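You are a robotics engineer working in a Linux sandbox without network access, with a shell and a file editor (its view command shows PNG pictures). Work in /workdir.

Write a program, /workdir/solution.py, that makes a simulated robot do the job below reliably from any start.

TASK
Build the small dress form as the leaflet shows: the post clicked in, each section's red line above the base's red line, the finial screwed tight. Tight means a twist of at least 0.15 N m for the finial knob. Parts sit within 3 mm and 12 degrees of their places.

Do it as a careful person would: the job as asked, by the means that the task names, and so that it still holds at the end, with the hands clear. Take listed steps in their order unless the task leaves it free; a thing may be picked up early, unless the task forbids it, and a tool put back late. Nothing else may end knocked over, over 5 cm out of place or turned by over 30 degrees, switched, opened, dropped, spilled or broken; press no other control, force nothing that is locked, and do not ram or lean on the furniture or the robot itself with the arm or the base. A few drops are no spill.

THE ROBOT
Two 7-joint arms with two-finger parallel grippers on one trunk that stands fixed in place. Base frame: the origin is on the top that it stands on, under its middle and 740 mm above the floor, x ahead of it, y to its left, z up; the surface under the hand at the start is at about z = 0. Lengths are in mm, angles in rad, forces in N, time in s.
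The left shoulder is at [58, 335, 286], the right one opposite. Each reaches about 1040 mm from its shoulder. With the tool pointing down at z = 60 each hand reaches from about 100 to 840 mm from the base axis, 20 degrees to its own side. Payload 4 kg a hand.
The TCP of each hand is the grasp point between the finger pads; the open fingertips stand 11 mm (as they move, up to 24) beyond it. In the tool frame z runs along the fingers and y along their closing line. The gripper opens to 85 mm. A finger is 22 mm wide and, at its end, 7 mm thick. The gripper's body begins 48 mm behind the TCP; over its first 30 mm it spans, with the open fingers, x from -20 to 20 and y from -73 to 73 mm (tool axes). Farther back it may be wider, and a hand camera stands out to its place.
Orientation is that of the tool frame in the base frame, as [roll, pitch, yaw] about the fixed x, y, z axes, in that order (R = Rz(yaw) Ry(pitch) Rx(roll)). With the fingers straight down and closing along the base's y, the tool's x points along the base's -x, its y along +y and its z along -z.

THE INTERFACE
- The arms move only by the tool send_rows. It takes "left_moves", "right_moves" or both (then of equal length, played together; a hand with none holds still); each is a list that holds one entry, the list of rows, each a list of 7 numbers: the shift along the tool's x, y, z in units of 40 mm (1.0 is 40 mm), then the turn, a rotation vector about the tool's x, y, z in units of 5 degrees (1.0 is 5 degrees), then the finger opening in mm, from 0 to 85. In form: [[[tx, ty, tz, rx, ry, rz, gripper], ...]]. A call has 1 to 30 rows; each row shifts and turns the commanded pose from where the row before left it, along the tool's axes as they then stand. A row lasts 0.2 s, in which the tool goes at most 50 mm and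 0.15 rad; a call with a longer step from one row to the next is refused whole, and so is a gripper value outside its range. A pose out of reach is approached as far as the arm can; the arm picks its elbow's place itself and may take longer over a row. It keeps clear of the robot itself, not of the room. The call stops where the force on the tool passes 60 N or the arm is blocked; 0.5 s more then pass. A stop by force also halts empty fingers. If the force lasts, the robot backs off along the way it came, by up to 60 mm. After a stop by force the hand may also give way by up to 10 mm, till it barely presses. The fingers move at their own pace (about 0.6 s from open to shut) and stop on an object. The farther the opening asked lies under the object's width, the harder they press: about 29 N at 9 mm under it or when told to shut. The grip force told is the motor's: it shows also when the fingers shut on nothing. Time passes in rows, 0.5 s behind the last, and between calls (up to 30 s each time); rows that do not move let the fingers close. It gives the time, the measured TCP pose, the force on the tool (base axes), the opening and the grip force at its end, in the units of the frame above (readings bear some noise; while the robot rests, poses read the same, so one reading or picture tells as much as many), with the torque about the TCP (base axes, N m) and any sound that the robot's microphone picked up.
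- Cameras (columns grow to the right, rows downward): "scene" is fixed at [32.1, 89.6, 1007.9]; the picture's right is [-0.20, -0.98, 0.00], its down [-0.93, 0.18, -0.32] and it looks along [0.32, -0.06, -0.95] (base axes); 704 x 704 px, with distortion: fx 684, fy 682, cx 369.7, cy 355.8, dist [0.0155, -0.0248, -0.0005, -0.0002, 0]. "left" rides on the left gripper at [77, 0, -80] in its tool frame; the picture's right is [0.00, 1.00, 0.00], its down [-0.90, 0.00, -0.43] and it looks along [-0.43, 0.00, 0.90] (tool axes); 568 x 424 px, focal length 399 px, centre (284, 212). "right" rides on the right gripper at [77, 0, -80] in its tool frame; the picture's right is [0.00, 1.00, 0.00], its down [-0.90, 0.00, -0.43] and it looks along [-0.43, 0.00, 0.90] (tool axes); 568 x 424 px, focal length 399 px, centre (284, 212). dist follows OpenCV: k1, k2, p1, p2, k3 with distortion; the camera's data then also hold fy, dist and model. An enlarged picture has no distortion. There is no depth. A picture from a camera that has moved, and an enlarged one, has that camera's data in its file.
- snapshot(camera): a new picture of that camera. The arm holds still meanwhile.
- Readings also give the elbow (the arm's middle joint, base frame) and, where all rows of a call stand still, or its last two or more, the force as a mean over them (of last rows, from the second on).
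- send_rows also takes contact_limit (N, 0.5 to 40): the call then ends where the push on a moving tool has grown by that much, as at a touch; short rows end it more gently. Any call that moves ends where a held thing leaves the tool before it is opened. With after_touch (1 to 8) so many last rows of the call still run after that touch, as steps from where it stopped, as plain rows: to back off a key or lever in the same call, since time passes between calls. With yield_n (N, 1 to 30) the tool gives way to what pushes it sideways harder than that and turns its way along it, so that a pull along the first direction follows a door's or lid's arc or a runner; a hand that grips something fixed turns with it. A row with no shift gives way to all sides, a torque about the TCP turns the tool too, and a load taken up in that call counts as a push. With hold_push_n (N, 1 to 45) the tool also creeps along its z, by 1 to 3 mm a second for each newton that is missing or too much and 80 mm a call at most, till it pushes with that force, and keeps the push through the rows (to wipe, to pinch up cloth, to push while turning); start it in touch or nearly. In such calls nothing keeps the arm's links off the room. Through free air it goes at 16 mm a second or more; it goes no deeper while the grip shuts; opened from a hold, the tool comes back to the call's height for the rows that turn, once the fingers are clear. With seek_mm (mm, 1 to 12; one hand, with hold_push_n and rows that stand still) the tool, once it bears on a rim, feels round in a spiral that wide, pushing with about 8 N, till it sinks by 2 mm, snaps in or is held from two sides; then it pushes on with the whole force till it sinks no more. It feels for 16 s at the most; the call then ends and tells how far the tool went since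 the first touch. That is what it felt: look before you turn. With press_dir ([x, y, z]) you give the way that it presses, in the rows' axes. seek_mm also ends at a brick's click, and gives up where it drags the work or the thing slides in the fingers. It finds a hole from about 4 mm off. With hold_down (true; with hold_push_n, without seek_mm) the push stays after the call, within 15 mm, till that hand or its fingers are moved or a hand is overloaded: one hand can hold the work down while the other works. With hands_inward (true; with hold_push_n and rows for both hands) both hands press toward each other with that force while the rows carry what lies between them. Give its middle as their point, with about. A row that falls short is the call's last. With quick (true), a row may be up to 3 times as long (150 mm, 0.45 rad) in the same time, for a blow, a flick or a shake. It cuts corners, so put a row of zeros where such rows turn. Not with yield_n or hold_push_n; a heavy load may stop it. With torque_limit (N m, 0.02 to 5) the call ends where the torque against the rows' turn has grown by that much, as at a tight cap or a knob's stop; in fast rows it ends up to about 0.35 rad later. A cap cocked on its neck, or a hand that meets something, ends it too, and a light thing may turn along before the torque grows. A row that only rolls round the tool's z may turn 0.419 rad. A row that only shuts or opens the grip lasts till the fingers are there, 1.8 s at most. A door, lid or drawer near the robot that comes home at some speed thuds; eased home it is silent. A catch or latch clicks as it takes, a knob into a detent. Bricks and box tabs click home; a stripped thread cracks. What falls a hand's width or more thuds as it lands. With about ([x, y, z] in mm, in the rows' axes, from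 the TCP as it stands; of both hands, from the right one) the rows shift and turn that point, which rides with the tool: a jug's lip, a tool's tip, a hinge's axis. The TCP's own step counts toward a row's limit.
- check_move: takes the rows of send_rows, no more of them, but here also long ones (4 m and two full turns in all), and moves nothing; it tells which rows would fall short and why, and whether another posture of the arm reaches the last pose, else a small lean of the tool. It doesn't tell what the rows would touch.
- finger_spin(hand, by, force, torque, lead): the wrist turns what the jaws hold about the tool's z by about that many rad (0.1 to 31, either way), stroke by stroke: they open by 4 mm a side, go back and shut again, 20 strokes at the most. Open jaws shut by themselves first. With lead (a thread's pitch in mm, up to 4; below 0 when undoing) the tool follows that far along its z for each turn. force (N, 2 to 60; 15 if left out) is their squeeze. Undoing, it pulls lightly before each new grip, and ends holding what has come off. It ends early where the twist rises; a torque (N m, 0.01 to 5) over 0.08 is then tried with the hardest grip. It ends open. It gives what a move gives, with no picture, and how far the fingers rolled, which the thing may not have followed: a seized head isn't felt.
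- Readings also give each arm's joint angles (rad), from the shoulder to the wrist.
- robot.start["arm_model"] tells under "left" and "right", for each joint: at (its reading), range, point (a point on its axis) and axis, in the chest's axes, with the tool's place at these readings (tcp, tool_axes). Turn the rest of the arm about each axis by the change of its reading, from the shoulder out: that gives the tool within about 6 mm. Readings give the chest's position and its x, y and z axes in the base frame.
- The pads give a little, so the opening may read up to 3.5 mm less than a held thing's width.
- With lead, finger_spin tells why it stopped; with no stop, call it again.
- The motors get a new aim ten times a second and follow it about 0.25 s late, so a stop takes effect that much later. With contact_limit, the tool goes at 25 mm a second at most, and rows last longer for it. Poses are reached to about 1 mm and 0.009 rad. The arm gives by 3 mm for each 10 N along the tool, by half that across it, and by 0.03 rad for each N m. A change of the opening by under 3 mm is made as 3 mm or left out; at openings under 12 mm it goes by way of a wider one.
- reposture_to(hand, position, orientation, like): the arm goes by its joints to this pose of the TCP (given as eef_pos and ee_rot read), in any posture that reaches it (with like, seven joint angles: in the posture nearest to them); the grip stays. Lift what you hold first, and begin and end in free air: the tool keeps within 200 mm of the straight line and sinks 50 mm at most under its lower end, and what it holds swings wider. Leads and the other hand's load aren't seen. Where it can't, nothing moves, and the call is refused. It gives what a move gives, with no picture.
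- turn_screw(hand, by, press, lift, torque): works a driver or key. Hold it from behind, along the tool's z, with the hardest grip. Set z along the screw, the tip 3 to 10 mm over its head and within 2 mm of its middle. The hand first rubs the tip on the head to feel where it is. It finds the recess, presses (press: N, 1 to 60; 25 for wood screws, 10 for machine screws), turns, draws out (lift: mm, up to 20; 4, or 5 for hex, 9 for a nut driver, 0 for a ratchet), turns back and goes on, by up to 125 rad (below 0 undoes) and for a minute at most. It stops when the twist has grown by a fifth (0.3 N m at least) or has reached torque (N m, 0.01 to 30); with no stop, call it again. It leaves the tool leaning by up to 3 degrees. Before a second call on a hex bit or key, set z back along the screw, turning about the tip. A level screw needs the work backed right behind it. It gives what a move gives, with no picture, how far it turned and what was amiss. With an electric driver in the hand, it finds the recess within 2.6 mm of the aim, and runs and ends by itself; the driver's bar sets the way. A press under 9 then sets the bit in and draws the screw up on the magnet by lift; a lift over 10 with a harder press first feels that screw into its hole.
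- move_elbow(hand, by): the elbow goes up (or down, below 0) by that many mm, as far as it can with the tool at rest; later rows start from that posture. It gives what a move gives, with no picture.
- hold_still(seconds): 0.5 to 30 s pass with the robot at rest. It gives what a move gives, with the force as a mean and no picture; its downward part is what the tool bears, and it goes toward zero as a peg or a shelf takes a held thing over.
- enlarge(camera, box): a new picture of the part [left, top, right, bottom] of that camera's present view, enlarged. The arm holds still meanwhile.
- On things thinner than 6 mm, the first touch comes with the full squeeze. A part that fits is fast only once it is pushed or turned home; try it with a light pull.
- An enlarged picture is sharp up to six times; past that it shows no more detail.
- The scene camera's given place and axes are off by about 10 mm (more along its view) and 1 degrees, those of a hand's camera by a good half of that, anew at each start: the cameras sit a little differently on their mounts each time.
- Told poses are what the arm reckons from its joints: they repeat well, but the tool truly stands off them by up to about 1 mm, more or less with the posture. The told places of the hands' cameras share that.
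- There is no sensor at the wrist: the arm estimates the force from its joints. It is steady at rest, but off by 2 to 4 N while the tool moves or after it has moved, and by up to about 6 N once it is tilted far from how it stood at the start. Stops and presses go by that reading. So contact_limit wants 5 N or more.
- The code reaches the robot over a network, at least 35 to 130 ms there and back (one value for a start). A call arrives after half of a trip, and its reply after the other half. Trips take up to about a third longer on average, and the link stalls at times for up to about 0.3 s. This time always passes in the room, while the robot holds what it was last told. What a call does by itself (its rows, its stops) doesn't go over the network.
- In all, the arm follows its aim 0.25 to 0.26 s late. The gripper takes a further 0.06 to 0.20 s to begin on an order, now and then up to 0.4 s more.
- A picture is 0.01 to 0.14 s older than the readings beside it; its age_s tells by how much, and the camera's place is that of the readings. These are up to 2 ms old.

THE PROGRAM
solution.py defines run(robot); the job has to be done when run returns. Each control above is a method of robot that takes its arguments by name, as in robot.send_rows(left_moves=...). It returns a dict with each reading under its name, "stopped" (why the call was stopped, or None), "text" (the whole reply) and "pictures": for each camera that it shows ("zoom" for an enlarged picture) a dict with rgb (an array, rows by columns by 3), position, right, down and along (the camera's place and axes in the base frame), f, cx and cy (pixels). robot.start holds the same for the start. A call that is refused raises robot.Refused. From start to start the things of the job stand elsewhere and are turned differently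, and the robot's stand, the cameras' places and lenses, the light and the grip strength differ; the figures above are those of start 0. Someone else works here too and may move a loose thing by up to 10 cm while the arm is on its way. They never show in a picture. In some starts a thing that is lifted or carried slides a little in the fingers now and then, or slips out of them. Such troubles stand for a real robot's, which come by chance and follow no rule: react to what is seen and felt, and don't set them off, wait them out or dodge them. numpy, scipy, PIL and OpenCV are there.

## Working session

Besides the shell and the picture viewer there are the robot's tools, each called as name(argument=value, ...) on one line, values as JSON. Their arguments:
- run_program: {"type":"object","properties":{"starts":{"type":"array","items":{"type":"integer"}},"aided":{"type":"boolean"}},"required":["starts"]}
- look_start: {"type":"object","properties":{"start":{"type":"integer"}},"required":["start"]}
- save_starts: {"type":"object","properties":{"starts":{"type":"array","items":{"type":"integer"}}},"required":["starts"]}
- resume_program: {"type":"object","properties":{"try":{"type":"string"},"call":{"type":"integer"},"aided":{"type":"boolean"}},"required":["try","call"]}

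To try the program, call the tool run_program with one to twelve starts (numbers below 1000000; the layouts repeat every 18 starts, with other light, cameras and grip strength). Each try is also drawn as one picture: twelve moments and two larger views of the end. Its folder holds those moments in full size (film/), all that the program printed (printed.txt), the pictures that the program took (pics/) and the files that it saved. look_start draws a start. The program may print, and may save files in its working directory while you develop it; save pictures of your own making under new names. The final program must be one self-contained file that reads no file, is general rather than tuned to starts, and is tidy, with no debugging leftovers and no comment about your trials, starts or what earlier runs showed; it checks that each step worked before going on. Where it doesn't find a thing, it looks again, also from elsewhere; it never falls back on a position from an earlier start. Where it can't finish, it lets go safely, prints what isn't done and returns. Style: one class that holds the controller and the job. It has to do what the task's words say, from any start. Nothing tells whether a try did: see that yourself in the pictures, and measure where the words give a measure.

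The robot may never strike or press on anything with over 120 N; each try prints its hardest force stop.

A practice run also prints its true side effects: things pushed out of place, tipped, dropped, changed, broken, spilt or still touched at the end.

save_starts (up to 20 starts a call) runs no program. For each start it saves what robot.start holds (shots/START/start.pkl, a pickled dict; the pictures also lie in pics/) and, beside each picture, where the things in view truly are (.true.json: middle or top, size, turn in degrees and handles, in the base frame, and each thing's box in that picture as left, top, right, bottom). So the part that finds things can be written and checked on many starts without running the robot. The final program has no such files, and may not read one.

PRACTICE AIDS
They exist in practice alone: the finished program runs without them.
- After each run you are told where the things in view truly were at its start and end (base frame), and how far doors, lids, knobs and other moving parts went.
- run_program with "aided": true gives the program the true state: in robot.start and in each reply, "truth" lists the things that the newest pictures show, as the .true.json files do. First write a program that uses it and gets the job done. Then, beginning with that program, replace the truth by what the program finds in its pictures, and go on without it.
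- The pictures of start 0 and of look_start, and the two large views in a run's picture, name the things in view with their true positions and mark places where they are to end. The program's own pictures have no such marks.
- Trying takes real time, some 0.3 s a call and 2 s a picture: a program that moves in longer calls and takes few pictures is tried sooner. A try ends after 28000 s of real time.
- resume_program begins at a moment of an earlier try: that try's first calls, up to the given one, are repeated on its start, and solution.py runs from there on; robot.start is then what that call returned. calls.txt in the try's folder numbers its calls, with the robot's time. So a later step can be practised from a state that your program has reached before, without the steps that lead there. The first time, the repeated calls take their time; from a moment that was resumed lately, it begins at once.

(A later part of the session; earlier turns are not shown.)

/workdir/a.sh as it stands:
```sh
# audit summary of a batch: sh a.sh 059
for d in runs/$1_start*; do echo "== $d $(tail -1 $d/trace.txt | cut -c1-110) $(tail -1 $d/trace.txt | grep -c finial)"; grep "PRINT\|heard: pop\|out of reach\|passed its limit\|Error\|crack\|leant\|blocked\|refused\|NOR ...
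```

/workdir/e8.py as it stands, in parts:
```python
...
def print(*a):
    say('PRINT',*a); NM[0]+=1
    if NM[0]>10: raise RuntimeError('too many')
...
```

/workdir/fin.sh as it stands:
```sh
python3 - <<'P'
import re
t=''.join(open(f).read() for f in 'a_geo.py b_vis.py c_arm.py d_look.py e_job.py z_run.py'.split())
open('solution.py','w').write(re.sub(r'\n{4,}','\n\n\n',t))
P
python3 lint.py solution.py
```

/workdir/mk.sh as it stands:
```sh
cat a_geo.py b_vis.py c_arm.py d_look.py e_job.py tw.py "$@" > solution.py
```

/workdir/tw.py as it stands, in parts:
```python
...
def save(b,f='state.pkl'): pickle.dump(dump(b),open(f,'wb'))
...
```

View /workdir/runs/069_start94/film.png

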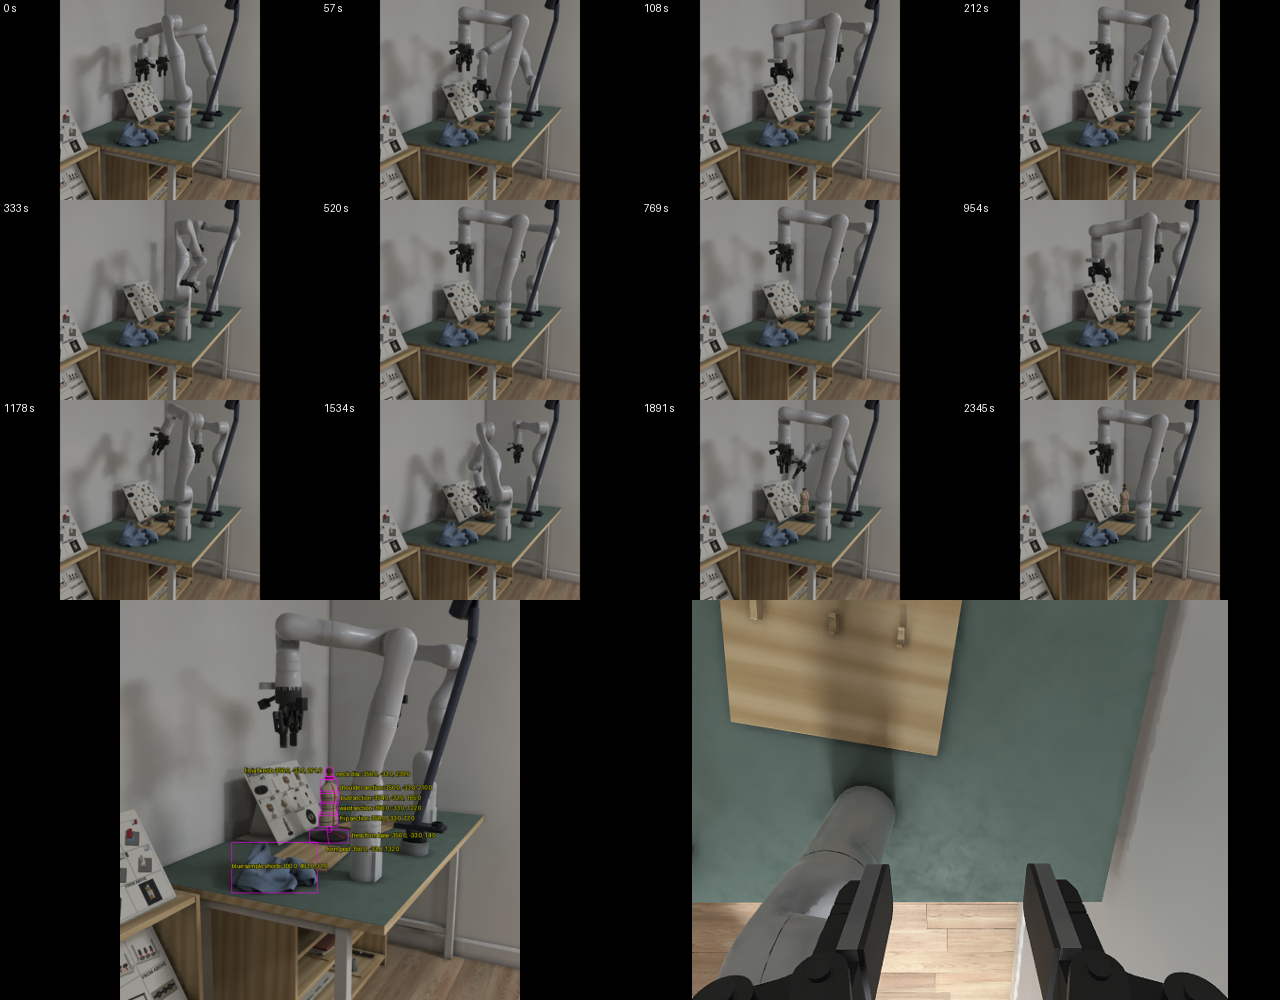

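```bash
cd /workdir && cat tw.py e8.py au.py; ls runs/069_start93/pics | tail -6; python3 - <<'P'
import glob
from PIL import Image, ImageDraw
ds=sorted(glob.glob('runs/069_start*'),key=lambda d:int(d.split('start')[1]))
W,H=320,240
im=Image.new('RGB',(W*4,H*3))
for i,d in enumerate(ds):
    p=sorted(glob.glob(d+'/pics/*.png'))
    if not p: continue
    t=Image.open(p[-1]).convert('RGB').resize((W,H)); ImageDraw.Draw(t).text((3,3),d.split('_')[1]+' '+p[-1].split('/')[-1],fill=(255,255,0))
    im.paste(t,(W*(i%4),H*(i//4)))
im.save('v/end069.png')
P
```

```text
import pickle, time
np.set_printoptions(precision=2,suppress=True,linewidth=200)
NAMES={'dress form base':'base','form post':'post','neck disc':'disc','finial knob':'finial',**{n+' section':n for n in SECTIONS}}
def true_pose(name,t):
    R=spun(t['yaw'])
    if name=='post' and t['tilt']>45: R=R@spun(90,(1,0,0))
    if name=='finial' and t['tilt']>45: R=R@spun(t['tilt'],(0,1,0))
    return frame(at=t['centre'])@R@lift(-SHAPES[name].height/2)
def true_world(b,T):
    b.poses={NAMES[n]:true_pose(NAMES[n],t) for n,t in T.items() if n in NAMES}
    xy=np.moveaxis(np.indices(GRID_SHAPE),0,-1)*CELL+GRID; room=[]
    for n,t in T.items():
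        if 'board' in n:
            l=(xy-t['centre'][:2])@spun(t['yaw'])[:2,:2]; b.floor[(np.abs(l)<np.array(t['size'][:2])/2+4).all(-1)]=9
        if 'leaflet' in n:
            u,s=np.meshgrid(np.linspace(-210,210,43),np.linspace(0,1,30)); 
            room.append(carry(frame(at=[*t['centre'][:2],0])@spun(t['yaw']),np.column_stack([u.ravel(),-96.5+135*s.ravel(),265*s.ravel()])))
            y,z=np.meshgrid(np.arange(-900,900,20),np.arange(0,1000,20)); room.append(np.column_stack([y.ravel()*0+t['centre'][0]+93,y.ravel(),z.ravel()]))
        if 'shorts' in n:
            c=np.array(t['corners'],float); u,v=[a.ravel()[:,None] for a in np.meshgrid(*[np.linspace(0,1,20)]*2)]
            p=(c[0]*(1-u)+c[1]*u)*(1-v)+(c[3]*(1-u)+c[2]*u)*v
            room+=[p*[1,1,0]+UP*z for z in (20,60,100)]
    x,z=np.meshgrid(np.arange(-100,900,20),np.arange(0,1000,20)); room.append(np.column_stack([x.ravel(),x.ravel()*0+T['post parts board']['centre'][1]-445,z.ravel()]))
    b.room=np.vstack(room)

TR=[]
def say(*a): TR.append(' '.join(str(x) for x in a))
def extra(r): return [l.replace("the force on the tool changed by as much as was asked; the commanded pose now lies on the row's line, as far along as the tool got",'contact')[:260] for l in r['text'].split('\n') if l and not any(l.startswith(k) for k in('chest','left_','right_','time_s','left joints','right joints','truth','head pan','stops so far'))]
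def brief(b,h,tag=''):
    r=b.state; say(' ',tag,'t',r['time_s'],h,r[h+'_eef_pos'],'F',r[h+'_force'],'w',r[h+'_width'],r[h+'_finger_force'],'q',r[h+'_joint angles'])
def draw(name,pose,shot,covers=()):
    im=np.ascontiguousarray(shot.rgb).copy()
    tc=inv(shot.camera)@pose; P,_,K=outline(SHAPES[name],inv(tc)[:3,3],covers); L=carry(tc,P)
    for uv,kind in zip(pixels(shot,L[L[:,2]>20]),K[L[:,2]>20]):
        if np.abs(uv).max()<3000: cv2.circle(im,tuple(int(round(x*16)) for x in uv),14,[(0,255,255),(0,255,0),(255,255,0),(255,0,255)][kind],-1,cv2.LINE_AA,4)
    return im
def sheet(ims,out,cols=3):
    from PIL import Image
    ims=[cv2.resize(i,(ims[0].shape[1],ims[0].shape[0])) for i in ims]; ims+=[ims[0]*0]*(-len(ims)%cols)
    Image.fromarray(np.vstack([np.hstack(ims[i:i+cols]) for i in range(0,len(ims),cols)])).save(out)
def desc(p):
    yaw=np.degrees(np.arctan2(p[0,1],-p[1,1])); R=(spun(-yaw)@p); return f'y{yaw:.0f} L{np.degrees(np.arctan2(R[0,2],-R[2,2])):.0f} {p[:3,3].round()}'
def pd(name,p): return f"{carry(p,UP*SHAPES[name].height/2).round(1)} tilt {np.degrees(np.arccos(np.clip(p[2,2],-1,1))):.1f} yaw {np.degrees(np.arctan2(p[1,0],p[0,0])):.1f}"
def deg(p): return untwist(p)*[1,1,1,57.3,57.3,57.3]
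LOG=[]
def log(tag,name,pose,shot,score,covers=()):
    im=draw(name,pose,shot,covers); cv2.putText(im,f'{len(LOG)} {tag} {score:.2f}',(5,26),0,.9,(255,255,0),2); LOG.append(cv2.resize(im,(426,318),interpolation=cv2.INTER_AREA))
def flush():
    for i in range(0,len(LOG),12): sheet(LOG[i:i+12],f'log{i//12}.png',4)
    open('trace.txt','w').write('\n'.join(TR)+'\n')
def dump(b): return {k:v for k,v in vars(b).items() if k not in('robot','state','links','chest')}
def save(b,f='state.pkl'): pickle.dump(dump(b),open(f,'wb'))
def load_shot(path,width,mount=np.eye(4)):
    import json
    from PIL import Image
    j=json.load(open(path+'.json')); axes=Rotation.from_matrix(np.column_stack([j['right'],j['down'],j['along']])).as_matrix(); told=frame(axes,j['position'])
    return SimpleNamespace(rgb=np.array(Image.open(path+'.png').convert('RGB')),tool=told@inv(LENS),camera=told@mount,f=j['f'],cache={},centre=np.array([j['cx'],j['cy']])-.5,width=width)
class Spy:
    def __init__(s,r): s.r=r; s.start=r.start; s.Refused=r.Refused; s.n=0; s.T={t['name']:t for t in r.start.get('truth',[])}; s.t=0
    def __getattr__(s,k):
        def f(**kw):
            s.n+=1
            try: r=getattr(s.r,k)(**kw)
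            except s.Refused as e: say('     ! refused',k,str(e)[:200]); raise
            s.t=r.get('time_s',s.t); x=extra(r) if k not in('snapshot','enlarge') else []
            if x or r.get('stopped'): say('     !',s.n,s.t,k,x or r['stopped'])
            for t in r.get('truth',[]): s.T[t['name']]=t
            return r
        return f
def trace(*names):
    for n in names:
        def w(s,*a,_f=getattr(DressFormBuilder,n),_n=n,**k):
            show=lambda x: x if isinstance(x,(str,int,float,list,tuple,bool,np.bool_)) or x is None else x.round() if getattr(x,'ndim',0)==1 and len(x)<8 else '.'
            say(f'[{s.robot.n} t{s.robot.t:.0f}]',_n,*map(show,a)); r=_f(s,*a,**k)
            if r is not None: say('   ->',_n,show(r))
            return r
        setattr(DressFormBuilder,n,w)
_rec=recognise
def recognise(name,place,shots,*a):
    s,p=_rec(name,place,shots,*a)
    if s>.33: say('    rec',name,len(shots),round(s,2),pd(name,p))
    return s,p
def data(n):
    import glob
    return pickle.load(open(glob.glob(f'/workdir/runs/*_start{n}/data.pkl')[0],'rb'))
COLS=np.array([(0,110,0),(255,200,150),(150,150,0),(220,100,40),(120,0,120),(255,230,0),(255,0,0),(0,0,0),(0,200,255),(230,230,230),(0,0,255),(90,90,90)],np.uint8)
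def plot(b,T=None):
    im=np.dstack([b.floor*12+60*(b.sightings.sum(0)>0)]*3).astype(np.uint8); px=lambda p:((np.atleast_2d(p)[:,:2]-GRID)/CELL).round().astype(int).clip(0,np.array(GRID_SHAPE)-1).T
    im[tuple(px(b.room))]=(80,160,255)
    for n,p in b.poses.items(): im[tuple(px(carry(p,SHAPES[n].skin)))]=COLS[SHAPES[n].paint]
    im=np.ascontiguousarray(im)
    for n,t in (T or {}).items():
        if 'size' in t and ('board' in n or 'leaflet' in n):
            c=carry(frame(at=t['centre'])@spun(t['yaw']),np.array([(1,1,0),(1,-1,0),(-1,-1,0),(-1,1,0)])*t['size']/2); cv2.polylines(im,[px(c).T[:,::-1].astype(np.int32)],True,(0,255,0),1)
        if 'corners' in t: cv2.polylines(im,[px(np.array(t['corners'])).T[:,::-1].astype(np.int32)],True,(0,255,0),1)
    return im[50:420,90:810][::-1,::-1]
def boot(robot,n,st):
    r=Spy(robot); r.start={**pickle.load(open(f'/workdir/shots/{n%18}/start.pkl','rb')),**robot.start}
    b=DressFormBuilder(r); vars(b).update(pickle.load(open('/workdir/runs/'+st,'rb'))); return r,b
trace('survey','search','take','bring','set_down','click_post','thread','screw','locate','recover','put_back','install','spin','line_up','shove')
D=DressFormBuilder
_fit=fit; QUIET=[0]
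def note_fit(who,name,pose,p,s,shots,covers=()):
    m=frame(at=SHAPES[name].middle); say('    fit',len(LOG),who,name,len(shots),f'{s:.2f}',deg(inv(pose@m)@p@m),pd(name,p))
    for sh in (shots if who in('line_up','locate','hold_in') else shots[-1:]): log(who,name,p,sh,s,covers)
LAST={}
def fit(name,pose,shots,slack,reaches,covers=(),leeway=.5):
    import sys
    p,s=_fit(name,pose,shots,slack,reaches,covers,leeway); who=sys._getframe(1).f_code.co_name
    if who in('measure','follow_form'): who=sys._getframe(2).f_code.co_name
    LAST[id(p)]=(s,p)
    if who not in('slid','settle','<listcomp>','<genexpr>','calibrate','hold_in') and not(who=='approach' and len(shots) in(1,3) and s>.4): note_fit(who,name,pose,p,s,shots,covers)
    return p,s
def wrap(n,after):
    f=getattr(D,n)
    def w(s,*a,**k):
        r=f(s,*a,**k); after(s,r,*a,**k); return r
    setattr(D,n,w)
def tru(s,name):
    return [(t['centre'],t['yaw'],t['tilt']) for k,t in s.robot.T.items() if NAMES.get(k)==name]
_hi=D.hold_in
def hi(s,shots):
    p0=s.carried()
    try: _hi(s,shots)
    except Mishap: note_fit('hold_in',s.held.name,p0,p0,0,shots); raise
    note_fit('hold_in',s.held.name,p0,s.carried(),_fit(s.held.name,s.carried(),shots,[.01]*6,(1,))[1],shots)
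D.hold_in=hi
wrap('plan',lambda s,r,name,ch,sh:say('  plan',r[0],desc(ch[r[1]].pose),'w',round(ch[r[1]].width,1),round(ch[r[1]].gape),None if r[2] is None else pd(name,r[2])) if r else say('  no plan'))
wrap('jaws',lambda s,r,h,o:s.state[h+'_finger_force']>.5 and say('    jaws',round(o,1),r,s.state[h+'_finger_force']))
wrap('press',lambda s,r,*a,**k:say('    press',a,k,s.carried()[:3,3],round(s.height(),1),s.state[s.held.hand+'_force']))
wrap('steer',lambda s,r,p,*a:say('    steer',r,p[:3,3],(s.carried()[:3,3]-p[:3,3]).round(1),s.state[s.held.hand+'_force']))
_rel=D.release
def rel(s,pose): say('    release',s.carried()[:3,3],s.state[s.held.hand+'_force']); _rel(s,pose)
D.release=rel
_ins=D.install
def ins(s,name):
    save(s,f'state_{name}.pkl'); _ins(s,name); say('TRUE',name,tru(s,name),'want',pd(name,s.seat(name)))
D.install=ins
NM=[0]
def print(*a):
    say('PRINT',*a); NM[0]+=1
    if NM[0]>10: raise RuntimeError('too many')
def run(robot):
    import traceback
    r=Spy(robot); b=DressFormBuilder(r); t0=time.process_time()
    try: b.build()
    except Exception: say(traceback.format_exc())
    finally: say('END calls',r.n,'t',r.t,'cpu',round(time.process_time()-t0),b.built); save(b); flush()

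_fw=D.find_way
def fw(s,h,g,c,*a):
    t0=time.process_time(); r=_fw(s,h,g,c,*a); dt=time.process_time()-t0
    if s.held and s.held.hand==h and r[1]:
        q=np.vstack([np.linspace(a,b,20) for a,b in zip(r[1],r[1][1:])]); p=s.chain(h,q)[0][:,:3,3]; d=norm(np.diff(p,axis=0),axis=1)
        say('    carry len',round(d.sum()),'chord',round(norm(p[-1]-p[0])),'z',p[[0,-1],2].round(),'max',round(p[:,2].max()),'joints',np.abs(np.diff(q,axis=0)).sum().round(1))
    if dt>3 or r[0] is None or len(r[1])>4: say('    way',h,len(g),r[0],r[1] and len(r[1]),round(dt,1))
    return r
D.find_way=fw
_note=D.note; AUD={'q':{}, 'min':{}}
STREE=cKDTree(ball_points(np.vstack([np.linspace((-19,0,110,22),(-190,0,950,22),60),np.linspace((-40,0,105,25),(50,0,105,25),5),np.linspace((0,0,0,55),(0,0,60,50),3)])))
wrap('in_reach',lambda s,r,*a: r or say('    NOREACH',s.robot.n,s.joints(s.held.hand)))
BASE=[None]
def link_gap(s,h,tree):
    p=s.chain(h,s.joints(h)[None])[1][0]
    links=np.vstack([np.linspace(p[1],p[3],16)[8:],np.linspace(p[3],p[5],16)])
    return tree.query(links)[0].min()-62
def note(s,reply):
    import sys
    try: return _note(s,reply)
    finally:
        c=s.robot.T.get('dress form base',{}).get('centre')
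        if c and (BASE[0] is None or norm(np.subtract(c,BASE[0]))>1.5): say('    BASE',s.robot.n,c); BASE[0]=c
        for h in HANDS:
            q=s.joints(h)
            if h in AUD['q'] and np.abs(q-AUD['q'][h]).max()<0.01: continue
            AUD['q'][h]=q; low,high=s.links[h]['range'].T
            g={'stand':link_gap(s,h,STREE),'arm':link_gap(s,h,cKDTree(s.arm_points(OTHER[h]))),'joint':100*np.minimum(q-low,high-q).min()}
            if len(s.room) and 'base' in s.poses: g['room']=link_gap(s,h,cKDTree(np.vstack([s.room,walls(*s.extent)])))
            for k,v in g.items(): AUD['min'][k]=min(AUD['min'].get(k,999),round(float(v),1))
            if min(v+(4 if k=='joint' else 0) for k,v in g.items())<8 or VERB[0] and s.laden(h):
                f=sys._getframe(1); who=[]
                while f and len(who)<5:
                    if f.f_code.co_name not in('w','send','<genexpr>','glide','nudge','rest'): who.append(f.f_code.co_name)
                    f=f.f_back
                say('    NEAR',s.robot.n,h,{k:round(float(v)) for k,v in g.items()},'<'.join(who[:3]),q if VERB[0] else '')
D.note=note; VERB=[0]
_run=run
def run(robot):
    try: _run(robot)
    finally: say('END audit',AUD['min'],TR[-1]); flush()
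830_zoom.json
830_zoom.png
854_zoom.json
854_zoom.png
857_zoom.json
857_zoom.png
```

View /workdir/v/end069.png

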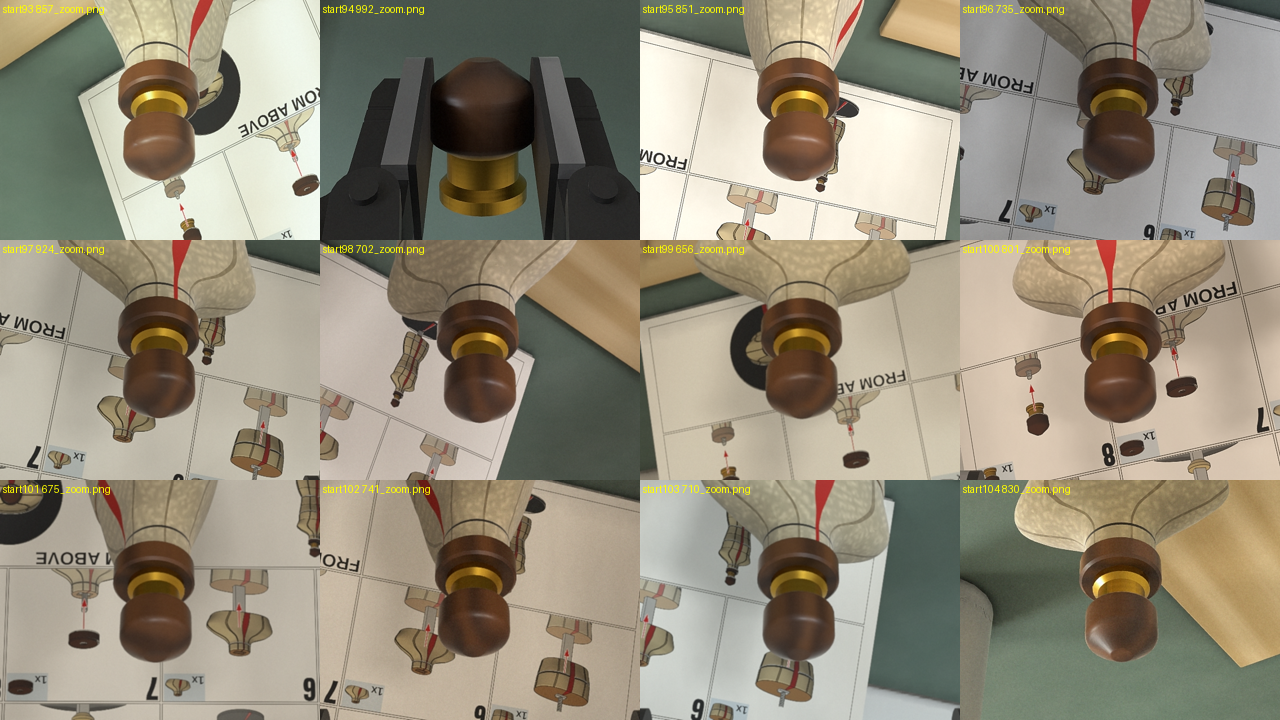

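```bash
cd /workdir && f=$(ls runs/069_start94/pics/*.png | sort -t/ -k4 -n | tail -1); echo $f; cp $f v/last94.png; sh mk.sh e8.py au.py; python3 -c "import ast;ast.parse(open('solution.py').read());print('debug build ok')"
```

```text
runs/069_start94/pics/1112_zoom.png
debug build ok
```

View /workdir/v/last94.png

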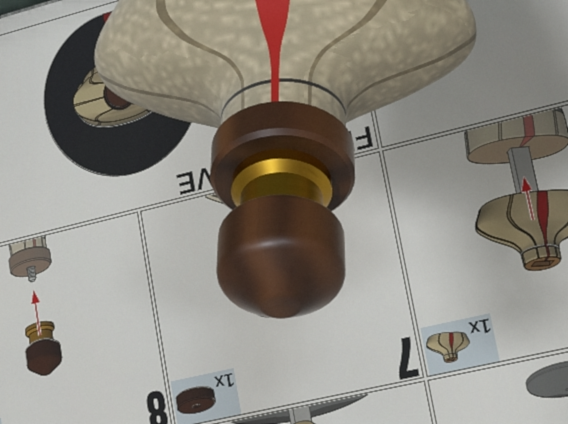

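run_program(starts=[93,94,95,96,97,98,99,100,101,102,103,104], aided=true)

```text
start 93: the program ran to its end; ended at 2132 s after 870 calls; force stops 0; side effects: none; picture: runs/070_start93/film.png
truly, at the start (base frame, mm): dress form base middle [221.0, -95.0, 14.0], turned 166.0 degrees; hip section middle [214.0, 280.0, 32.0], turned -2.0 degrees; waist section middle [316.0, 118.0, 32.0], turned -99.0 degrees; bust section middle [201.0, 90.0, 30.0], turned -25.0 degrees; shoulder section middle [351.0, 247.0, 33.0], turned 17.0 degrees; neck disc middle [211.0, -306.0, 14.0], turned 145.0 degrees; form post middle [275.0, -344.0, 27.0], turned 1.0 degrees; finial knob middle [171.0, -444.0, 22.0], turned 145.0 degrees; dress form leaflet middle [484.0, -108.0, 133.0], turned -88.0 degrees; torso parts board middle [252.0, 160.0, 5.0], turned -90.0 degrees; post parts board middle [230.0, -345.0, 14.0], turned -89.0 degrees
truly, at the end (base frame, mm): dress form base middle [221.0, -95.0, 14.0], turned 166.0 degrees; hip section middle [220.0, -96.0, 77.0], turned 164.0 degrees; waist section middle [221.0, -94.0, 122.0], turned 163.0 degrees; bust section middle [222.0, -93.0, 165.0], turned 164.0 degrees; shoulder section middle [222.0, -94.0, 210.0], turned 162.0 degrees; neck disc middle [222.0, -95.0, 239.0], turned 160.0 degrees; finial knob middle [221.0, -95.0, 261.0], turned 98.0 degrees; blue sample shorts middle [250.0, 443.0, 31.0], its own corners (two of the hem, then the upper outer ends) [[208.0, 403.0, 1.0], [335.0, 431.0, 2.0], [300.0, 480.0, 2.0], [164.0, 490.0, 1.0]], the middle of its top edge [253.0, 551.0, 4.0], 23% lying open; post parts board middle [221.0, -351.0, 14.0], turned -89.0 degrees

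start 94: the program ran to its end; ended at 1760 s after 756 calls; force stops 0; side effects: none; picture: runs/070_start94/film.png
truly, at the start (base frame, mm): dress form base middle [356.0, -33.0, 14.0], turned -102.0 degrees; hip section middle [204.0, 288.0, 32.0], turned 80.0 degrees; waist section middle [369.0, 165.0, 32.0], turned -99.0 degrees; bust section middle [194.0, 169.0, 29.0], turned -178.0 degrees; shoulder section middle [402.0, 292.0, 33.0], turned -7.0 degrees; form post middle [321.0, -329.0, 27.0], turned -10.0 degrees; finial knob middle [452.0, -384.0, 14.0], turned 23.0 degrees; dress form leaflet middle [568.0, -55.0, 133.0], turned -89.0 degrees; torso parts board middle [308.0, 227.0, 5.0], turned -84.0 degrees; post parts board middle [277.0, -322.0, 14.0], turned -100.0 degrees; blue sample shorts middle [300.0, 493.0, 31.0], its own corners (two of the hem, then the upper outer ends) [[258.0, 453.0, 1.0], [385.0, 481.0, 2.0], [350.0, 530.0, 2.0], [214.0, 540.0, 1.0]], the middle of its top edge [303.0, 601.0, 4.0], 23% lying open
truly, at the end (base frame, mm): dress form base middle [356.0, -33.0, 14.0], turned -102.0 degrees; hip section middle [357.0, -33.0, 77.0], turned -102.0 degrees; waist section middle [356.0, -33.0, 122.0], turned -103.0 degrees; bust section middle [354.0, -32.0, 165.0], turned -103.0 degrees; shoulder section middle [356.0, -33.0, 210.0], turned -100.0 degrees; neck disc middle [355.0, -33.0, 239.0], turned 48.0 degrees; form post middle [356.0, -33.0, 132.0], turned 76.0 degrees; finial knob middle [356.0, -33.0, 261.0], turned 153.0 degrees; blue sample shorts middle [300.0, 493.0, 31.0], its own corners (two of the hem, then the upper outer ends) [[258.0, 453.0, 1.0], [385.0, 481.0, 2.0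], [350.0, 530.0, 2.0], [214.0, 540.0, 1.0]], the middle of its top edge [303.0, 601.0, 4.0], 23% lying open

start 95: the program ran to its end; ended at 2150 s after 895 calls; force stops 0; side effects: none; picture: runs/070_start95/film.png
truly, at the start (base frame, mm): dress form base middle [198.0, -42.0, 14.0], turned -164.0 degrees; hip section middle [228.0, 337.0, 32.0], turned 61.0 degrees; waist section middle [289.0, 147.0, 32.0], turned -50.0 degrees; bust section middle [182.0, 150.0, 30.0], turned 75.0 degrees; shoulder section middle [376.0, 286.0, 31.0], turned -153.0 degrees; neck disc middle [171.0, -382.0, 11.0], turned 93.0 degrees; form post middle [328.0, -333.0, 27.0], turned -6.0 degrees; finial knob middle [198.0, -320.0, 22.0], turned 26.0 degrees; dress form leaflet middle [518.0, -33.0, 133.0], turned -90.0 degrees; post parts board middle [283.0, -329.0, 14.0], turned -96.0 degrees; torso parts board middle [252.0, 210.0, 5.0], turned -90.0 degrees
truly, at the end (base frame, mm): dress form base middle [198.0, -42.0, 14.0], turned -163.0 degrees; hip section middle [198.0, -44.0, 77.0], turned -163.0 degrees; waist section middle [198.0, -42.0, 122.0], turned -162.0 degrees; bust section middle [197.0, -39.0, 165.0], turned -162.0 degrees; shoulder section middle [198.0, -42.0, 210.0], turned -158.0 degrees; neck disc middle [197.0, -41.0, 239.0], turned 132.0 degrees; form post middle [198.0, -42.0, 132.0], turned 17.0 degrees; finial knob middle [198.0, -42.0, 261.0], turned -9.0 degrees; blue sample shorts middle [249.0, 493.0, 31.0], its own corners (two of the hem, then the upper outer ends) [[208.0, 453.0, 1.0], [335.0, 481.0, 2.0], [299.0, 530.0, 2.0], [164.0, 540.0, 1.0]], the middle of its top edge [253.0, 601.0,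 4.0], 23% lying open; post parts board middle [283.0, -329.0, 14.0], turned -96.0 degrees

start 96: the program ran to its end; ended at 2300 s after 1111 calls; force stops 0; side effects: none; picture: runs/070_start96/film.png
truly, at the start (base frame, mm): dress form base middle [370.0, 59.0, 14.0], turned -98.0 degrees; hip section middle [304.0, 314.0, 32.0], turned -101.0 degrees; waist section middle [402.0, 251.0, 32.0], turned 24.0 degrees; bust section middle [210.0, 267.0, 26.0], turned -114.0 degrees; shoulder section middle [462.0, 372.0, 31.0], turned 4.0 degrees; neck disc middle [452.0, -65.0, 12.0], turned -66.0 degrees; form post middle [411.0, -199.0, 27.0], turned 9.0 degrees; finial knob middle [289.0, -325.0, 22.0], turned 85.0 degrees; dress form leaflet middle [609.0, 70.0, 133.0], turned -87.0 degrees; post parts board middle [366.0, -206.0, 14.0], turned -81.0 degrees; torso parts board middle [340.0, 298.0, 5.0], turned -90.0 degrees; blue sample shorts middle [349.0, 593.0, 31.0], its own corners (two of the hem, then the upper outer ends) [[308.0, 553.0, 1.0], [435.0, 581.0, 2.0], [399.0, 630.0, 2.0], [264.0, 640.0, 1.0]], the middle of its top edge [353.0, 701.0, 4.0], 23% lying open
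truly, at the end (base frame, mm): dress form base middle [370.0, 59.0, 14.0], turned -98.0 degrees; hip section middle [371.0, 59.0, 77.0], turned -98.0 degrees; waist section middle [370.0, 59.0, 122.0], turned -98.0 degrees; bust section middle [367.0, 60.0, 165.0], turned -98.0 degrees; shoulder section middle [369.0, 60.0, 210.0], turned -98.0 degrees; neck disc middle [369.0, 59.0, 239.0], turned -12.0 degrees; form post middle [370.0, 59.0, 132.0], turned 82.0 degrees; finial knob middle [388.0, -636.0, 7.0], turned -92.0 degrees

start 97: the program ran to its end; ended at 1772 s after 739 calls; force stops 0; side effects: none; picture: runs/070_start97/film.png
truly, at the start (base frame, mm): dress form base middle [319.0, 8.0, 14.0], turned -97.0 degrees; hip section middle [334.0, 249.0, 32.0], turned 84.0 degrees; waist section middle [426.0, 202.0, 29.0], turned 98.0 degrees; bust section middle [166.0, 201.0, 26.0], turned -19.0 degrees; shoulder section middle [340.0, 358.0, 33.0], turned 97.0 degrees; neck disc middle [299.0, -209.0, 14.0], turned -74.0 degrees; form post middle [347.0, -240.0, 27.0], turned 0.0 degrees; finial knob middle [149.0, -182.0, 13.0], turned 113.0 degrees; dress form leaflet middle [562.0, 10.0, 133.0], turned -90.0 degrees; torso parts board middle [302.0, 260.0, 5.0], turned -90.0 degrees; post parts board middle [302.0, -240.0, 14.0], turned -90.0 degrees; blue sample shorts middle [300.0, 543.0, 31.0], its own corners (two of the hem, then the upper outer ends) [[258.0, 503.0, 1.0], [385.0, 531.0, 2.0], [350.0, 580.0, 2.0], [214.0, 590.0, 1.0]], the middle of its top edge [303.0, 651.0, 4.0], 23% lying open
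truly, at the end (base frame, mm): dress form base middle [319.0, 8.0, 14.0], turned -97.0 degrees; hip section middle [320.0, 8.0, 77.0], turned -99.0 degrees; waist section middle [318.0, 8.0, 122.0], turned -100.0 degrees; bust section middle [316.0, 8.0, 165.0], turned -99.0 degrees; shoulder section middle [319.0, 7.0, 210.0], turned -99.0 degrees; neck disc middle [319.0, 8.0, 239.0], turned -61.0 degrees; form post middle [319.0, 8.0, 132.0], turned -100.0 degrees; finial knob middle [319.0, 8.0, 261.0], turned 169.0 degrees; blue sample shorts middle [300.0, 543.0, 31.0], its own corners (two of the hem, then the upper outer ends) [[258.0, 503.0, 1.0], [385.0, 531.0, 2.0], [350.0, 580.0, 2.0], [214.0, 590.0, 1.0]], the middle of its top edge [303.0, 651.0, 4.0], 23% lying open

start 98: the program ran to its end; ended at 1565 s after 644 calls; force stops 0; side effects: none; picture: runs/070_start98/film.png
truly, at the start (base frame, mm): dress form base middle [215.0, 55.0, 14.0], turned 165.0 degrees; hip section middle [187.0, 439.0, 32.0], turned -38.0 degrees; waist section middle [332.0, 260.0, 32.0], turned 20.0 degrees; bust section middle [200.0, 261.0, 30.0], turned -29.0 degrees; shoulder section middle [410.0, 388.0, 24.0], turned 141.0 degrees; neck disc middle [218.0, -160.0, 14.0], turned -104.0 degrees; form post middle [297.0, -190.0, 27.0], turned 0.0 degrees; finial knob middle [158.0, -173.0, 22.0], turned -118.0 degrees; dress form leaflet middle [514.0, 76.0, 133.0], turned -89.0 degrees; blue sample shorts middle [250.0, 593.0, 31.0], its own corners (two of the hem, then the upper outer ends) [[208.0, 553.0, 1.0], [335.0, 581.0, 2.0], [300.0, 630.0, 2.0], [164.0, 640.0, 1.0]], the middle of its top edge [253.0, 701.0, 4.0],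 23% lying open; post parts board middle [252.0, -190.0, 14.0], turned -90.0 degrees; torso parts board middle [256.0, 329.0, 5.0], turned -94.0 degrees
truly, at the end (base frame, mm): dress form base middle [215.0, 55.0, 14.0], turned 166.0 degrees; hip section middle [215.0, 53.0, 77.0], turned 166.0 degrees; waist section middle [215.0, 54.0, 122.0], turned 164.0 degrees; bust section middle [216.0, 56.0, 165.0], turned 164.0 degrees; shoulder section middle [215.0, 55.0, 210.0], turned 163.0 degrees; neck disc middle [216.0, 54.0, 239.0], turned -81.0 degrees; form post middle [215.0, 55.0, 132.0], turned -16.0 degrees; finial knob middle [215.0, 55.0, 261.0], turned 151.0 degrees; blue sample shorts middle [250.0, 593.0, 31.0], its own corners (two of the hem, then the upper outer ends) [[208.0, 553.0, 1.0], [335.0, 581.0, 2.0], [300.0, 630.0, 2.0], [164.0, 640.0, 1.0]], the middle of its top edge [253.0, 701.0, 4.0], 23% lying open; torso parts board middle [256.0, 329.0, 5.0], turned -94.0 degrees

start 99: the program ran to its end; ended at 1534 s after 613 calls; force stops 0; side effects: none; picture: runs/070_start99/film.png
truly, at the start (base frame, mm): dress form base middle [317.0, -36.0, 14.0], turned 66.0 degrees; hip section middle [298.0, 323.0, 32.0], turned 49.0 degrees; waist section middle [455.0, 166.0, 32.0], turned -75.0 degrees; bust section middle [259.0, 199.0, 29.0], turned 172.0 degrees; shoulder section middle [516.0, 298.0, 29.0], turned 83.0 degrees; neck disc middle [284.0, -214.0, 14.0], turned -64.0 degrees; form post middle [425.0, -297.0, 27.0], turned 1.0 degrees; finial knob middle [349.0, -391.0, 22.0], turned 94.0 degrees; dress form leaflet middle [612.0, -40.0, 133.0], turned -90.0 degrees; post parts board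 middle [380.0, -298.0, 14.0], turned -89.0 degrees; torso parts board middle [379.0, 218.0, 5.0], turned -94.0 degrees; blue sample shorts middle [349.0, 493.0, 31.0], its own corners (two of the hem, then the upper outer ends) [[308.0, 453.0, 1.0], [435.0, 481.0, 2.0], [399.0, 530.0, 2.0], [264.0, 540.0, 1.0]], the middle of its top edge [353.0, 601.0, 4.0], 23% lying open
truly, at the end (base frame, mm): dress form base middle [317.0, -36.0, 14.0], turned 66.0 degrees; hip section middle [316.0, -35.0, 77.0], turned 65.0 degrees; waist section middle [318.0, -36.0, 122.0], turned 63.0 degrees; bust section middle [319.0, -37.0, 165.0], turned 63.0 degrees; shoulder section middle [317.0, -36.0, 210.0], turned 65.0 degrees; neck disc middle [317.0, -36.0, 239.0], turned -18.0 degrees; form post middle [317.0, -36.0, 132.0], turned -116.0 degrees; finial knob middle [317.0, -36.0, 261.0], turned -12.0 degrees; blue sample shorts middle [349.0, 493.0, 31.0], its own corners (two of the hem, then the upper outer ends) [[308.0, 453.0, 1.0], [435.0, 481.0, 2.0], [399.0, 530.0, 2.0], [264.0, 540.0, 1.0]], the middle of its top edge [353.0, 601.0, 4.0], 23% lying open

start 100: the program ran to its end; ended at 1901 s after 789 calls; force stops 0; side effects: none; picture: runs/070_start100/film.png
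truly, at the start (base frame, mm): dress form base middle [405.0, -90.0, 14.0], turned -94.0 degrees; hip section middle [237.0, 234.0, 32.0], turned 40.0 degrees; waist section middle [403.0, 173.0, 32.0], turned 5.0 degrees; bust section middle [252.0, 144.0, 30.0], turned -171.0 degrees; shoulder section middle [441.0, 278.0, 33.0], turned -178.0 degrees; neck disc middle [259.0, -249.0, 14.0], turned -21.0 degrees; form post middle [385.0, -370.0, 27.0], turned -3.0 degrees; finial knob middle [566.0, -430.0, 14.0], turned -13.0 degrees; dress form leaflet middle [607.0, -59.0, 133.0], turned -89.0 degrees; torso parts board middle [346.0, 191.0, 5.0], turned -84.0 degrees; post parts board middle [340.0, -368.0, 14.0], turned -93.0 degrees; blue sample shorts middle [349.0, 443.0, 31.0], its own corners (two of the hem, then the upper outer ends) [[308.0, 403.0, 1.0], [435.0, 431.0, 2.0], [400.0, 480.0, 2.0], [264.0, 490.0, 1.0]], the middle of its top edge [353.0, 551.0, 4.0], 23% lying open
truly, at the end (base frame, mm): dress form base middle [405.0, -90.0, 14.0], turned -94.0 degrees; hip section middle [407.0, -90.0, 77.0], turned -96.0 degrees; waist section middle [406.0, -91.0, 122.0], turned -96.0 degrees; bust section middle [403.0, -89.0, 165.0], turned -96.0 degrees; shoulder section middle [406.0, -90.0, 210.0], turned -96.0 degrees; neck disc middle [406.0, -90.0, 239.0], turned -152.0 degrees; form post middle [405.0, -90.0, 132.0], turned 84.0 degrees; finial knob middle [405.0, -90.0, 261.0], turned 91.0 degrees; blue sample shorts middle [349.0, 443.0, 31.0], its own corners (two of the hem, then the upper outer ends) [[308.0, 403.0, 1.0], [435.0, 431.0, 2.0], [400.0, 480.0, 2.0], [264.0, 490.0, 1.0]], the middle of its top edge [353.0, 551.0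, 4.0], 23% lying open; post parts board middle [340.0, -368.0, 14.0], turned -93.0 degrees

start 101: the program ran to its end; ended at 1838 s after 753 calls; force stops 0; side effects: none; picture: runs/070_start101/film.png
truly, at the start (base frame, mm): dress form base middle [351.0, -42.0, 14.0], turned -11.0 degrees; hip section middle [254.0, 334.0, 32.0], turned -136.0 degrees; waist section middle [302.0, 178.0, 32.0], turned -135.0 degrees; bust section middle [197.0, 178.0, 27.0], turned 80.0 degrees; shoulder section middle [458.0, 262.0, 30.0], turned -105.0 degrees; neck disc middle [219.0, -388.0, 14.0], turned 72.0 degrees; form post middle [330.0, -331.0, 27.0], turned -19.0 degrees; finial knob middle [235.0, -248.0, 22.0], turned 58.0 degrees; dress form leaflet middle [562.0, -40.0, 133.0], turned -90.0 degrees; torso parts board middle [324.0, 219.0, 5.0], turned -97.0 degrees; post parts board middle [287.0, -316.0, 14.0], turned -109.0 degrees
truly, at the end (base frame, mm): dress form base middle [351.0, -42.0, 14.0], turned -12.0 degrees; hip section middle [351.0, -41.0, 77.0], turned -15.0 degrees; waist section middle [351.0, -42.0, 122.0], turned -14.0 degrees; bust section middle [351.0, -44.0, 165.0], turned -15.0 degrees; shoulder section middle [351.0, -43.0, 210.0], turned -14.0 degrees; neck disc middle [351.0, -42.0, 239.0], turned 28.0 degrees; form post middle [351.0, -42.0, 132.0], turned 166.0 degrees; finial knob middle [351.0, -42.0, 261.0], turned 28.0 degrees; blue sample shorts middle [300.0, 493.0, 31.0], its own corners (two of the hem, then the upper outer ends) [[258.0, 453.0, 1.0], [385.0, 481.0, 2.0], [350.0, 530.0, 2.0], [214.0, 540.0, 1.0]], the middle of its top edge [303.0, 601.0, 4.0], 23% lying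 open

start 102: the program ran to its end; ended at 1559 s after 624 calls; force stops 0; side effects: none; picture: runs/070_start102/film.png
truly, at the start (base frame, mm): dress form base middle [310.0, -34.0, 14.0], turned 12.0 degrees; hip section middle [197.0, 296.0, 32.0], turned 5.0 degrees; waist section middle [373.0, 175.0, 32.0], turned 178.0 degrees; bust section middle [323.0, 313.0, 30.0], turned 74.0 degrees; shoulder section middle [436.0, 305.0, 30.0], turned 33.0 degrees; neck disc middle [271.0, -417.0, 14.0], turned 112.0 degrees; form post middle [325.0, -315.0, 27.0], turned -2.0 degrees; finial knob middle [221.0, -202.0, 22.0], turned -95.0 degrees; dress form leaflet middle [550.0, -42.0, 133.0], turned -87.0 degrees; torso parts board middle [302.0, 210.0, 5.0], turned -90.0 degrees; post parts board middle [280.0, -313.0, 14.0], turned -92.0 degrees; blue sample shorts middle [300.0, 493.0, 31.0], its own corners (two of the hem, then the upper outer ends) [[258.0, 453.0, 1.0], [385.0, 481.0, 2.0], [350.0, 530.0, 2.0], [214.0, 540.0, 1.0]], the middle of its top edge [303.0, 601.0, 4.0], 23% lying open
truly, at the end (base frame, mm): dress form base middle [310.0, -34.0, 14.0], turned 12.0 degrees; hip section middle [310.0, -33.0, 77.0], turned 8.0 degrees; waist section middle [311.0, -34.0, 122.0], turned 11.0 degrees; bust section middle [311.0, -37.0, 165.0], turned 9.0 degrees; shoulder section middle [310.0, -35.0, 210.0], turned 9.0 degrees; neck disc middle [310.0, -34.0, 239.0], turned -50.0 degrees; form post middle [310.0, -34.0, 132.0], turned -171.0 degrees; finial knob middle [310.0, -34.0, 261.0], turned 14.0 degrees; blue sample shorts middle [300.0, 493.0, 31.0], its own corners (two of the hem, then the upper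 outer ends) [[258.0, 453.0, 1.0], [385.0, 481.0, 2.0], [350.0, 530.0, 2.0], [214.0, 540.0, 1.0]], the middle of its top edge [303.0, 601.0, 4.0], 23% lying open

start 103: the program ran to its end; ended at 2214 s after 913 calls; force stops 0; side effects: none; picture: runs/070_start103/film.png
truly, at the start (base frame, mm): dress form base middle [255.0, 12.0, 14.0], turned -104.0 degrees; hip section middle [256.0, 220.0, 32.0], turned 70.0 degrees; waist section middle [351.0, 213.0, 32.0], turned 172.0 degrees; bust section middle [124.0, 204.0, 27.0], turned 66.0 degrees; shoulder section middle [338.0, 383.0, 33.0], turned -143.0 degrees; neck disc middle [163.0, -277.0, 14.0], turned -153.0 degrees; form post middle [293.0, -249.0, 27.0], turned -3.0 degrees; finial knob middle [342.0, -205.0, 22.0], turned -68.0 degrees; dress form leaflet middle [504.0, -69.0, 133.0], turned -89.0 degrees; post parts board middle [248.0, -246.0, 14.0], turned -93.0 degrees; torso parts board middle [252.0, 260.0, 5.0], turned -90.0 degrees; blue sample shorts middle [249.0, 543.0, 31.0], its own corners (two of the hem, then the upper outer ends) [[208.0, 503.0, 1.0], [335.0, 531.0, 2.0], [299.0, 580.0, 2.0], [164.0, 590.0, 1.0]], the middle of its top edge [253.0, 651.0, 4.0], 23% lying open
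truly, at the end (base frame, mm): dress form base middle [255.0, 14.0, 14.0], turned -103.0 degrees; hip section middle [256.0, 14.0, 77.0], turned -105.0 degrees; waist section middle [254.0, 14.0, 122.0], turned -107.0 degrees; bust section middle [252.0, 14.0, 165.0], turned -106.0 degrees; shoulder section middle [254.0, 14.0, 210.0], turned -110.0 degrees; neck disc middle [255.0, 14.0, 239.0], turned -132.0 degrees; finial knob middle [255.0, 14.0, 261.0], turned 10.0 degrees; blue sample shorts middle [249.0, 543.0, 31.0], its own corners (two of the hem, then the upper outer ends) [[208.0, 503.0, 1.0], [335.0, 531.0, 2.0], [299.0, 580.0, 2.0], [164.0, 590.0, 1.0]], the middle of its top edge [253.0, 651.0, 4.0], 23% lying open

start 104: the program ran to its end; ended at 1612 s after 663 calls; force stops 0; side effects: none; picture: runs/070_start104/film.png
truly, at the start (base frame, mm): dress form base middle [353.0, -133.0, 14.0], turned -17.0 degrees; hip section middle [427.0, 158.0, 32.0], turned 17.0 degrees; waist section middle [269.0, 115.0, 32.0], turned -170.0 degrees; bust section middle [319.0, 210.0, 30.0], turned 166.0 degrees; shoulder section middle [459.0, 252.0, 32.0], turned -173.0 degrees; neck disc middle [248.0, -347.0, 14.0], turned 108.0 degrees; form post middle [390.0, -387.0, 27.0], turned 3.0 degrees; finial knob middle [259.0, -474.0, 22.0], turned 165.0 degrees; torso parts board middle [340.0, 128.0, 5.0], turned -92.0 degrees; post parts board middle [345.0, -389.0, 14.0], turned -87.0 degrees; dress form leaflet middle [605.0, -136.0, 133.0], turned -90.0 degrees; blue sample shorts middle [349.0, 393.0, 31.0], its own corners (two of the hem, then the upper outer ends) [[308.0, 353.0, 1.0], [435.0, 381.0, 2.0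], [400.0, 430.0, 2.0], [264.0, 440.0, 1.0]], the middle of its top edge [353.0, 501.0, 4.0], 23% lying open
truly, at the end (base frame, mm): dress form base middle [353.0, -134.0, 14.0], turned -16.0 degrees; hip section middle [353.0, -133.0, 77.0], turned -19.0 degrees; waist section middle [354.0, -133.0, 122.0], turned -20.0 degrees; bust section middle [353.0, -136.0, 165.0], turned -20.0 degrees; shoulder section middle [353.0, -133.0, 210.0], turned -19.0 degrees; neck disc middle [353.0, -133.0, 239.0], turned 8.0 degrees; finial knob middle [353.0, -134.0, 261.0], turned 15.0 degrees; blue sample shorts middle [349.0, 393.0, 31.0], its own corners (two of the hem, then the upper outer ends) [[308.0, 353.0, 1.0], [435.0, 381.0, 2.0], [400.0, 430.0, 2.0], [264.0, 440.0, 1.0]], the middle of its top edge [353.0, 501.0, 4.0], 23% lying open; post parts board middle [345.0, -390.0, 14.0], turned -87.0 degrees
```

```bash
cd /workdir && sh fin.sh && sh a.sh 070; grep -c leant runs/070_*/trace.txt
```

```text
unused method __init__
unused run
1743 lines; widths Counter({110: 140, 100: 107, 120: 10})
== runs/070_start100 END audit {'stand': 55.1, 'arm': 19.1, 'joint': 9.8, 'room': 6.6} END calls 789 t 1900.9 cpu 324 ['post', 'hip 1
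PRINT waist: it is no longer where it was; trying again
PRINT bust: it slipped out of the fingers; trying again
PRINT bust: it slipped out of the fingers; trying again
PRINT disc: it slipped out of the fingers; trying again
== runs/070_start101 END audit {'stand': 43.6, 'arm': 10.0, 'joint': -0.7, 'room': 7.6} END calls 753 t 1837.7 cpu 316 ['post', 'hi 1
PRINT hip: it is no longer where it was; trying again
PRINT shoulder: it slipped out of the fingers; trying again
PRINT disc: it slipped out of the fingers; trying again
== runs/070_start102 END audit {'stand': 18.7, 'arm': -6.6, 'joint': -0.9, 'room': 50.9} END calls 624 t 1558.7 cpu 271 ['post', 'h 1
== runs/070_start103 END audit {'stand': 40.4, 'arm': -0.3, 'joint': 1.8, 'room': 15.2} END calls 913 t 2213.8 cpu 428 ['post', 'hi 1
PRINT finial: it is no longer where it was; trying again
PRINT finial: it slipped out of the fingers; trying again
    BASE 322 [254.0, 14.0, 14.0]
== runs/070_start104 END audit {'stand': 61.8, 'arm': 115.8, 'joint': 8.5, 'room': 40.9} END calls 663 t 1611.5 cpu 283 ['post', 'h 1
PRINT finial: it slipped out of the fingers; trying again
== runs/070_start93 END audit {'stand': 29.3, 'arm': 9.7, 'joint': -0.7, 'room': 21.3} END calls 870 t 2132.3 cpu 434 ['post', 'hi 1
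PRINT finial: it slipped out of the fingers; trying again
PRINT finial: it is no longer where it was; trying again
PRINT finial: it slipped out of the fingers; trying again
== runs/070_start94 END audit {'stand': 48.8, 'arm': 33.9, 'joint': -1.3, 'room': 26.1} END calls 756 t 1760.4 cpu 317 ['post', 'h 1
PRINT hip: it slipped out of the fingers; trying again
== runs/070_start95 END audit {'stand': 62.0, 'arm': 4.4, 'joint': 9.2, 'room': 16.7} END calls 895 t 2149.5 cpu 367 ['post', 'hip 1
     ! 195 441.5 send_rows ["right hand out of reach, approached as far as the arm can: row 3 (row 3: the arm would meet the robot's body; short by 5.0 mm and 0.0 rad)"]
PRINT hip: it slipped out of the fingers; trying again
PRINT shoulder: it slipped out of the fingers; trying again
PRINT shoulder: it slipped out of the fingers; trying again
== runs/070_start96 END audit {'stand': 38.4, 'arm': 26.6, 'joint': 3.5, 'room': 17.5} END calls 1111 t 2300.2 cpu 408 ['post', 'h 0
PRINT waist: it is no longer where it was; trying again
     ! refused reposture_to it found no way there; nothing moved
PRINT finial: it slipped out of the fingers; trying again
PRINT finial: no hand can grip it where it lies; trying again
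PRINT finial: it is nowhere to be seen; trying again
PRINT finial: no hand can grip it where it lies; trying again
PRINT finial: it is nowhere to be seen; trying again
PRINT finial: it is nowhere to be seen; trying again
PRINT finial: it is nowhere to be seen; trying again
PRINT finial: it is nowhere to be seen; trying again
== runs/070_start97 END audit {'stand': 49.6, 'arm': 64.0, 'joint': -0.7, 'room': 33.2} END calls 739 t 1772.1 cpu 291 ['post', 'h 1
PRINT waist: it is no longer where it was; trying again
PRINT disc: it slipped out of the fingers; trying again
== runs/070_start98 END audit {'stand': 20.9, 'arm': 19.8, 'joint': -1.6, 'room': 16.1} END calls 644 t 1565.4 cpu 256 ['post', 'h 1
PRINT finial: it slipped out of the fingers; trying again
PRINT finial: it slipped out of the fingers; trying again
== runs/070_start99 END audit {'stand': 73.1, 'arm': 61.3, 'joint': 10.7, 'room': 24.6} END calls 613 t 1533.7 cpu 243 ['post', 'h 1
runs/070_start100/trace.txt:0
runs/070_start101/trace.txt:0
runs/070_start102/trace.txt:0
runs/070_start103/trace.txt:0
runs/070_start104/trace.txt:0
runs/070_start93/trace.txt:0
runs/070_start94/trace.txt:0
runs/070_start95/trace.txt:0
runs/070_start96/trace.txt:0
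runs/070_start97/trace.txt:0
runs/070_start98/trace.txt:0
runs/070_start99/trace.txt:0
```

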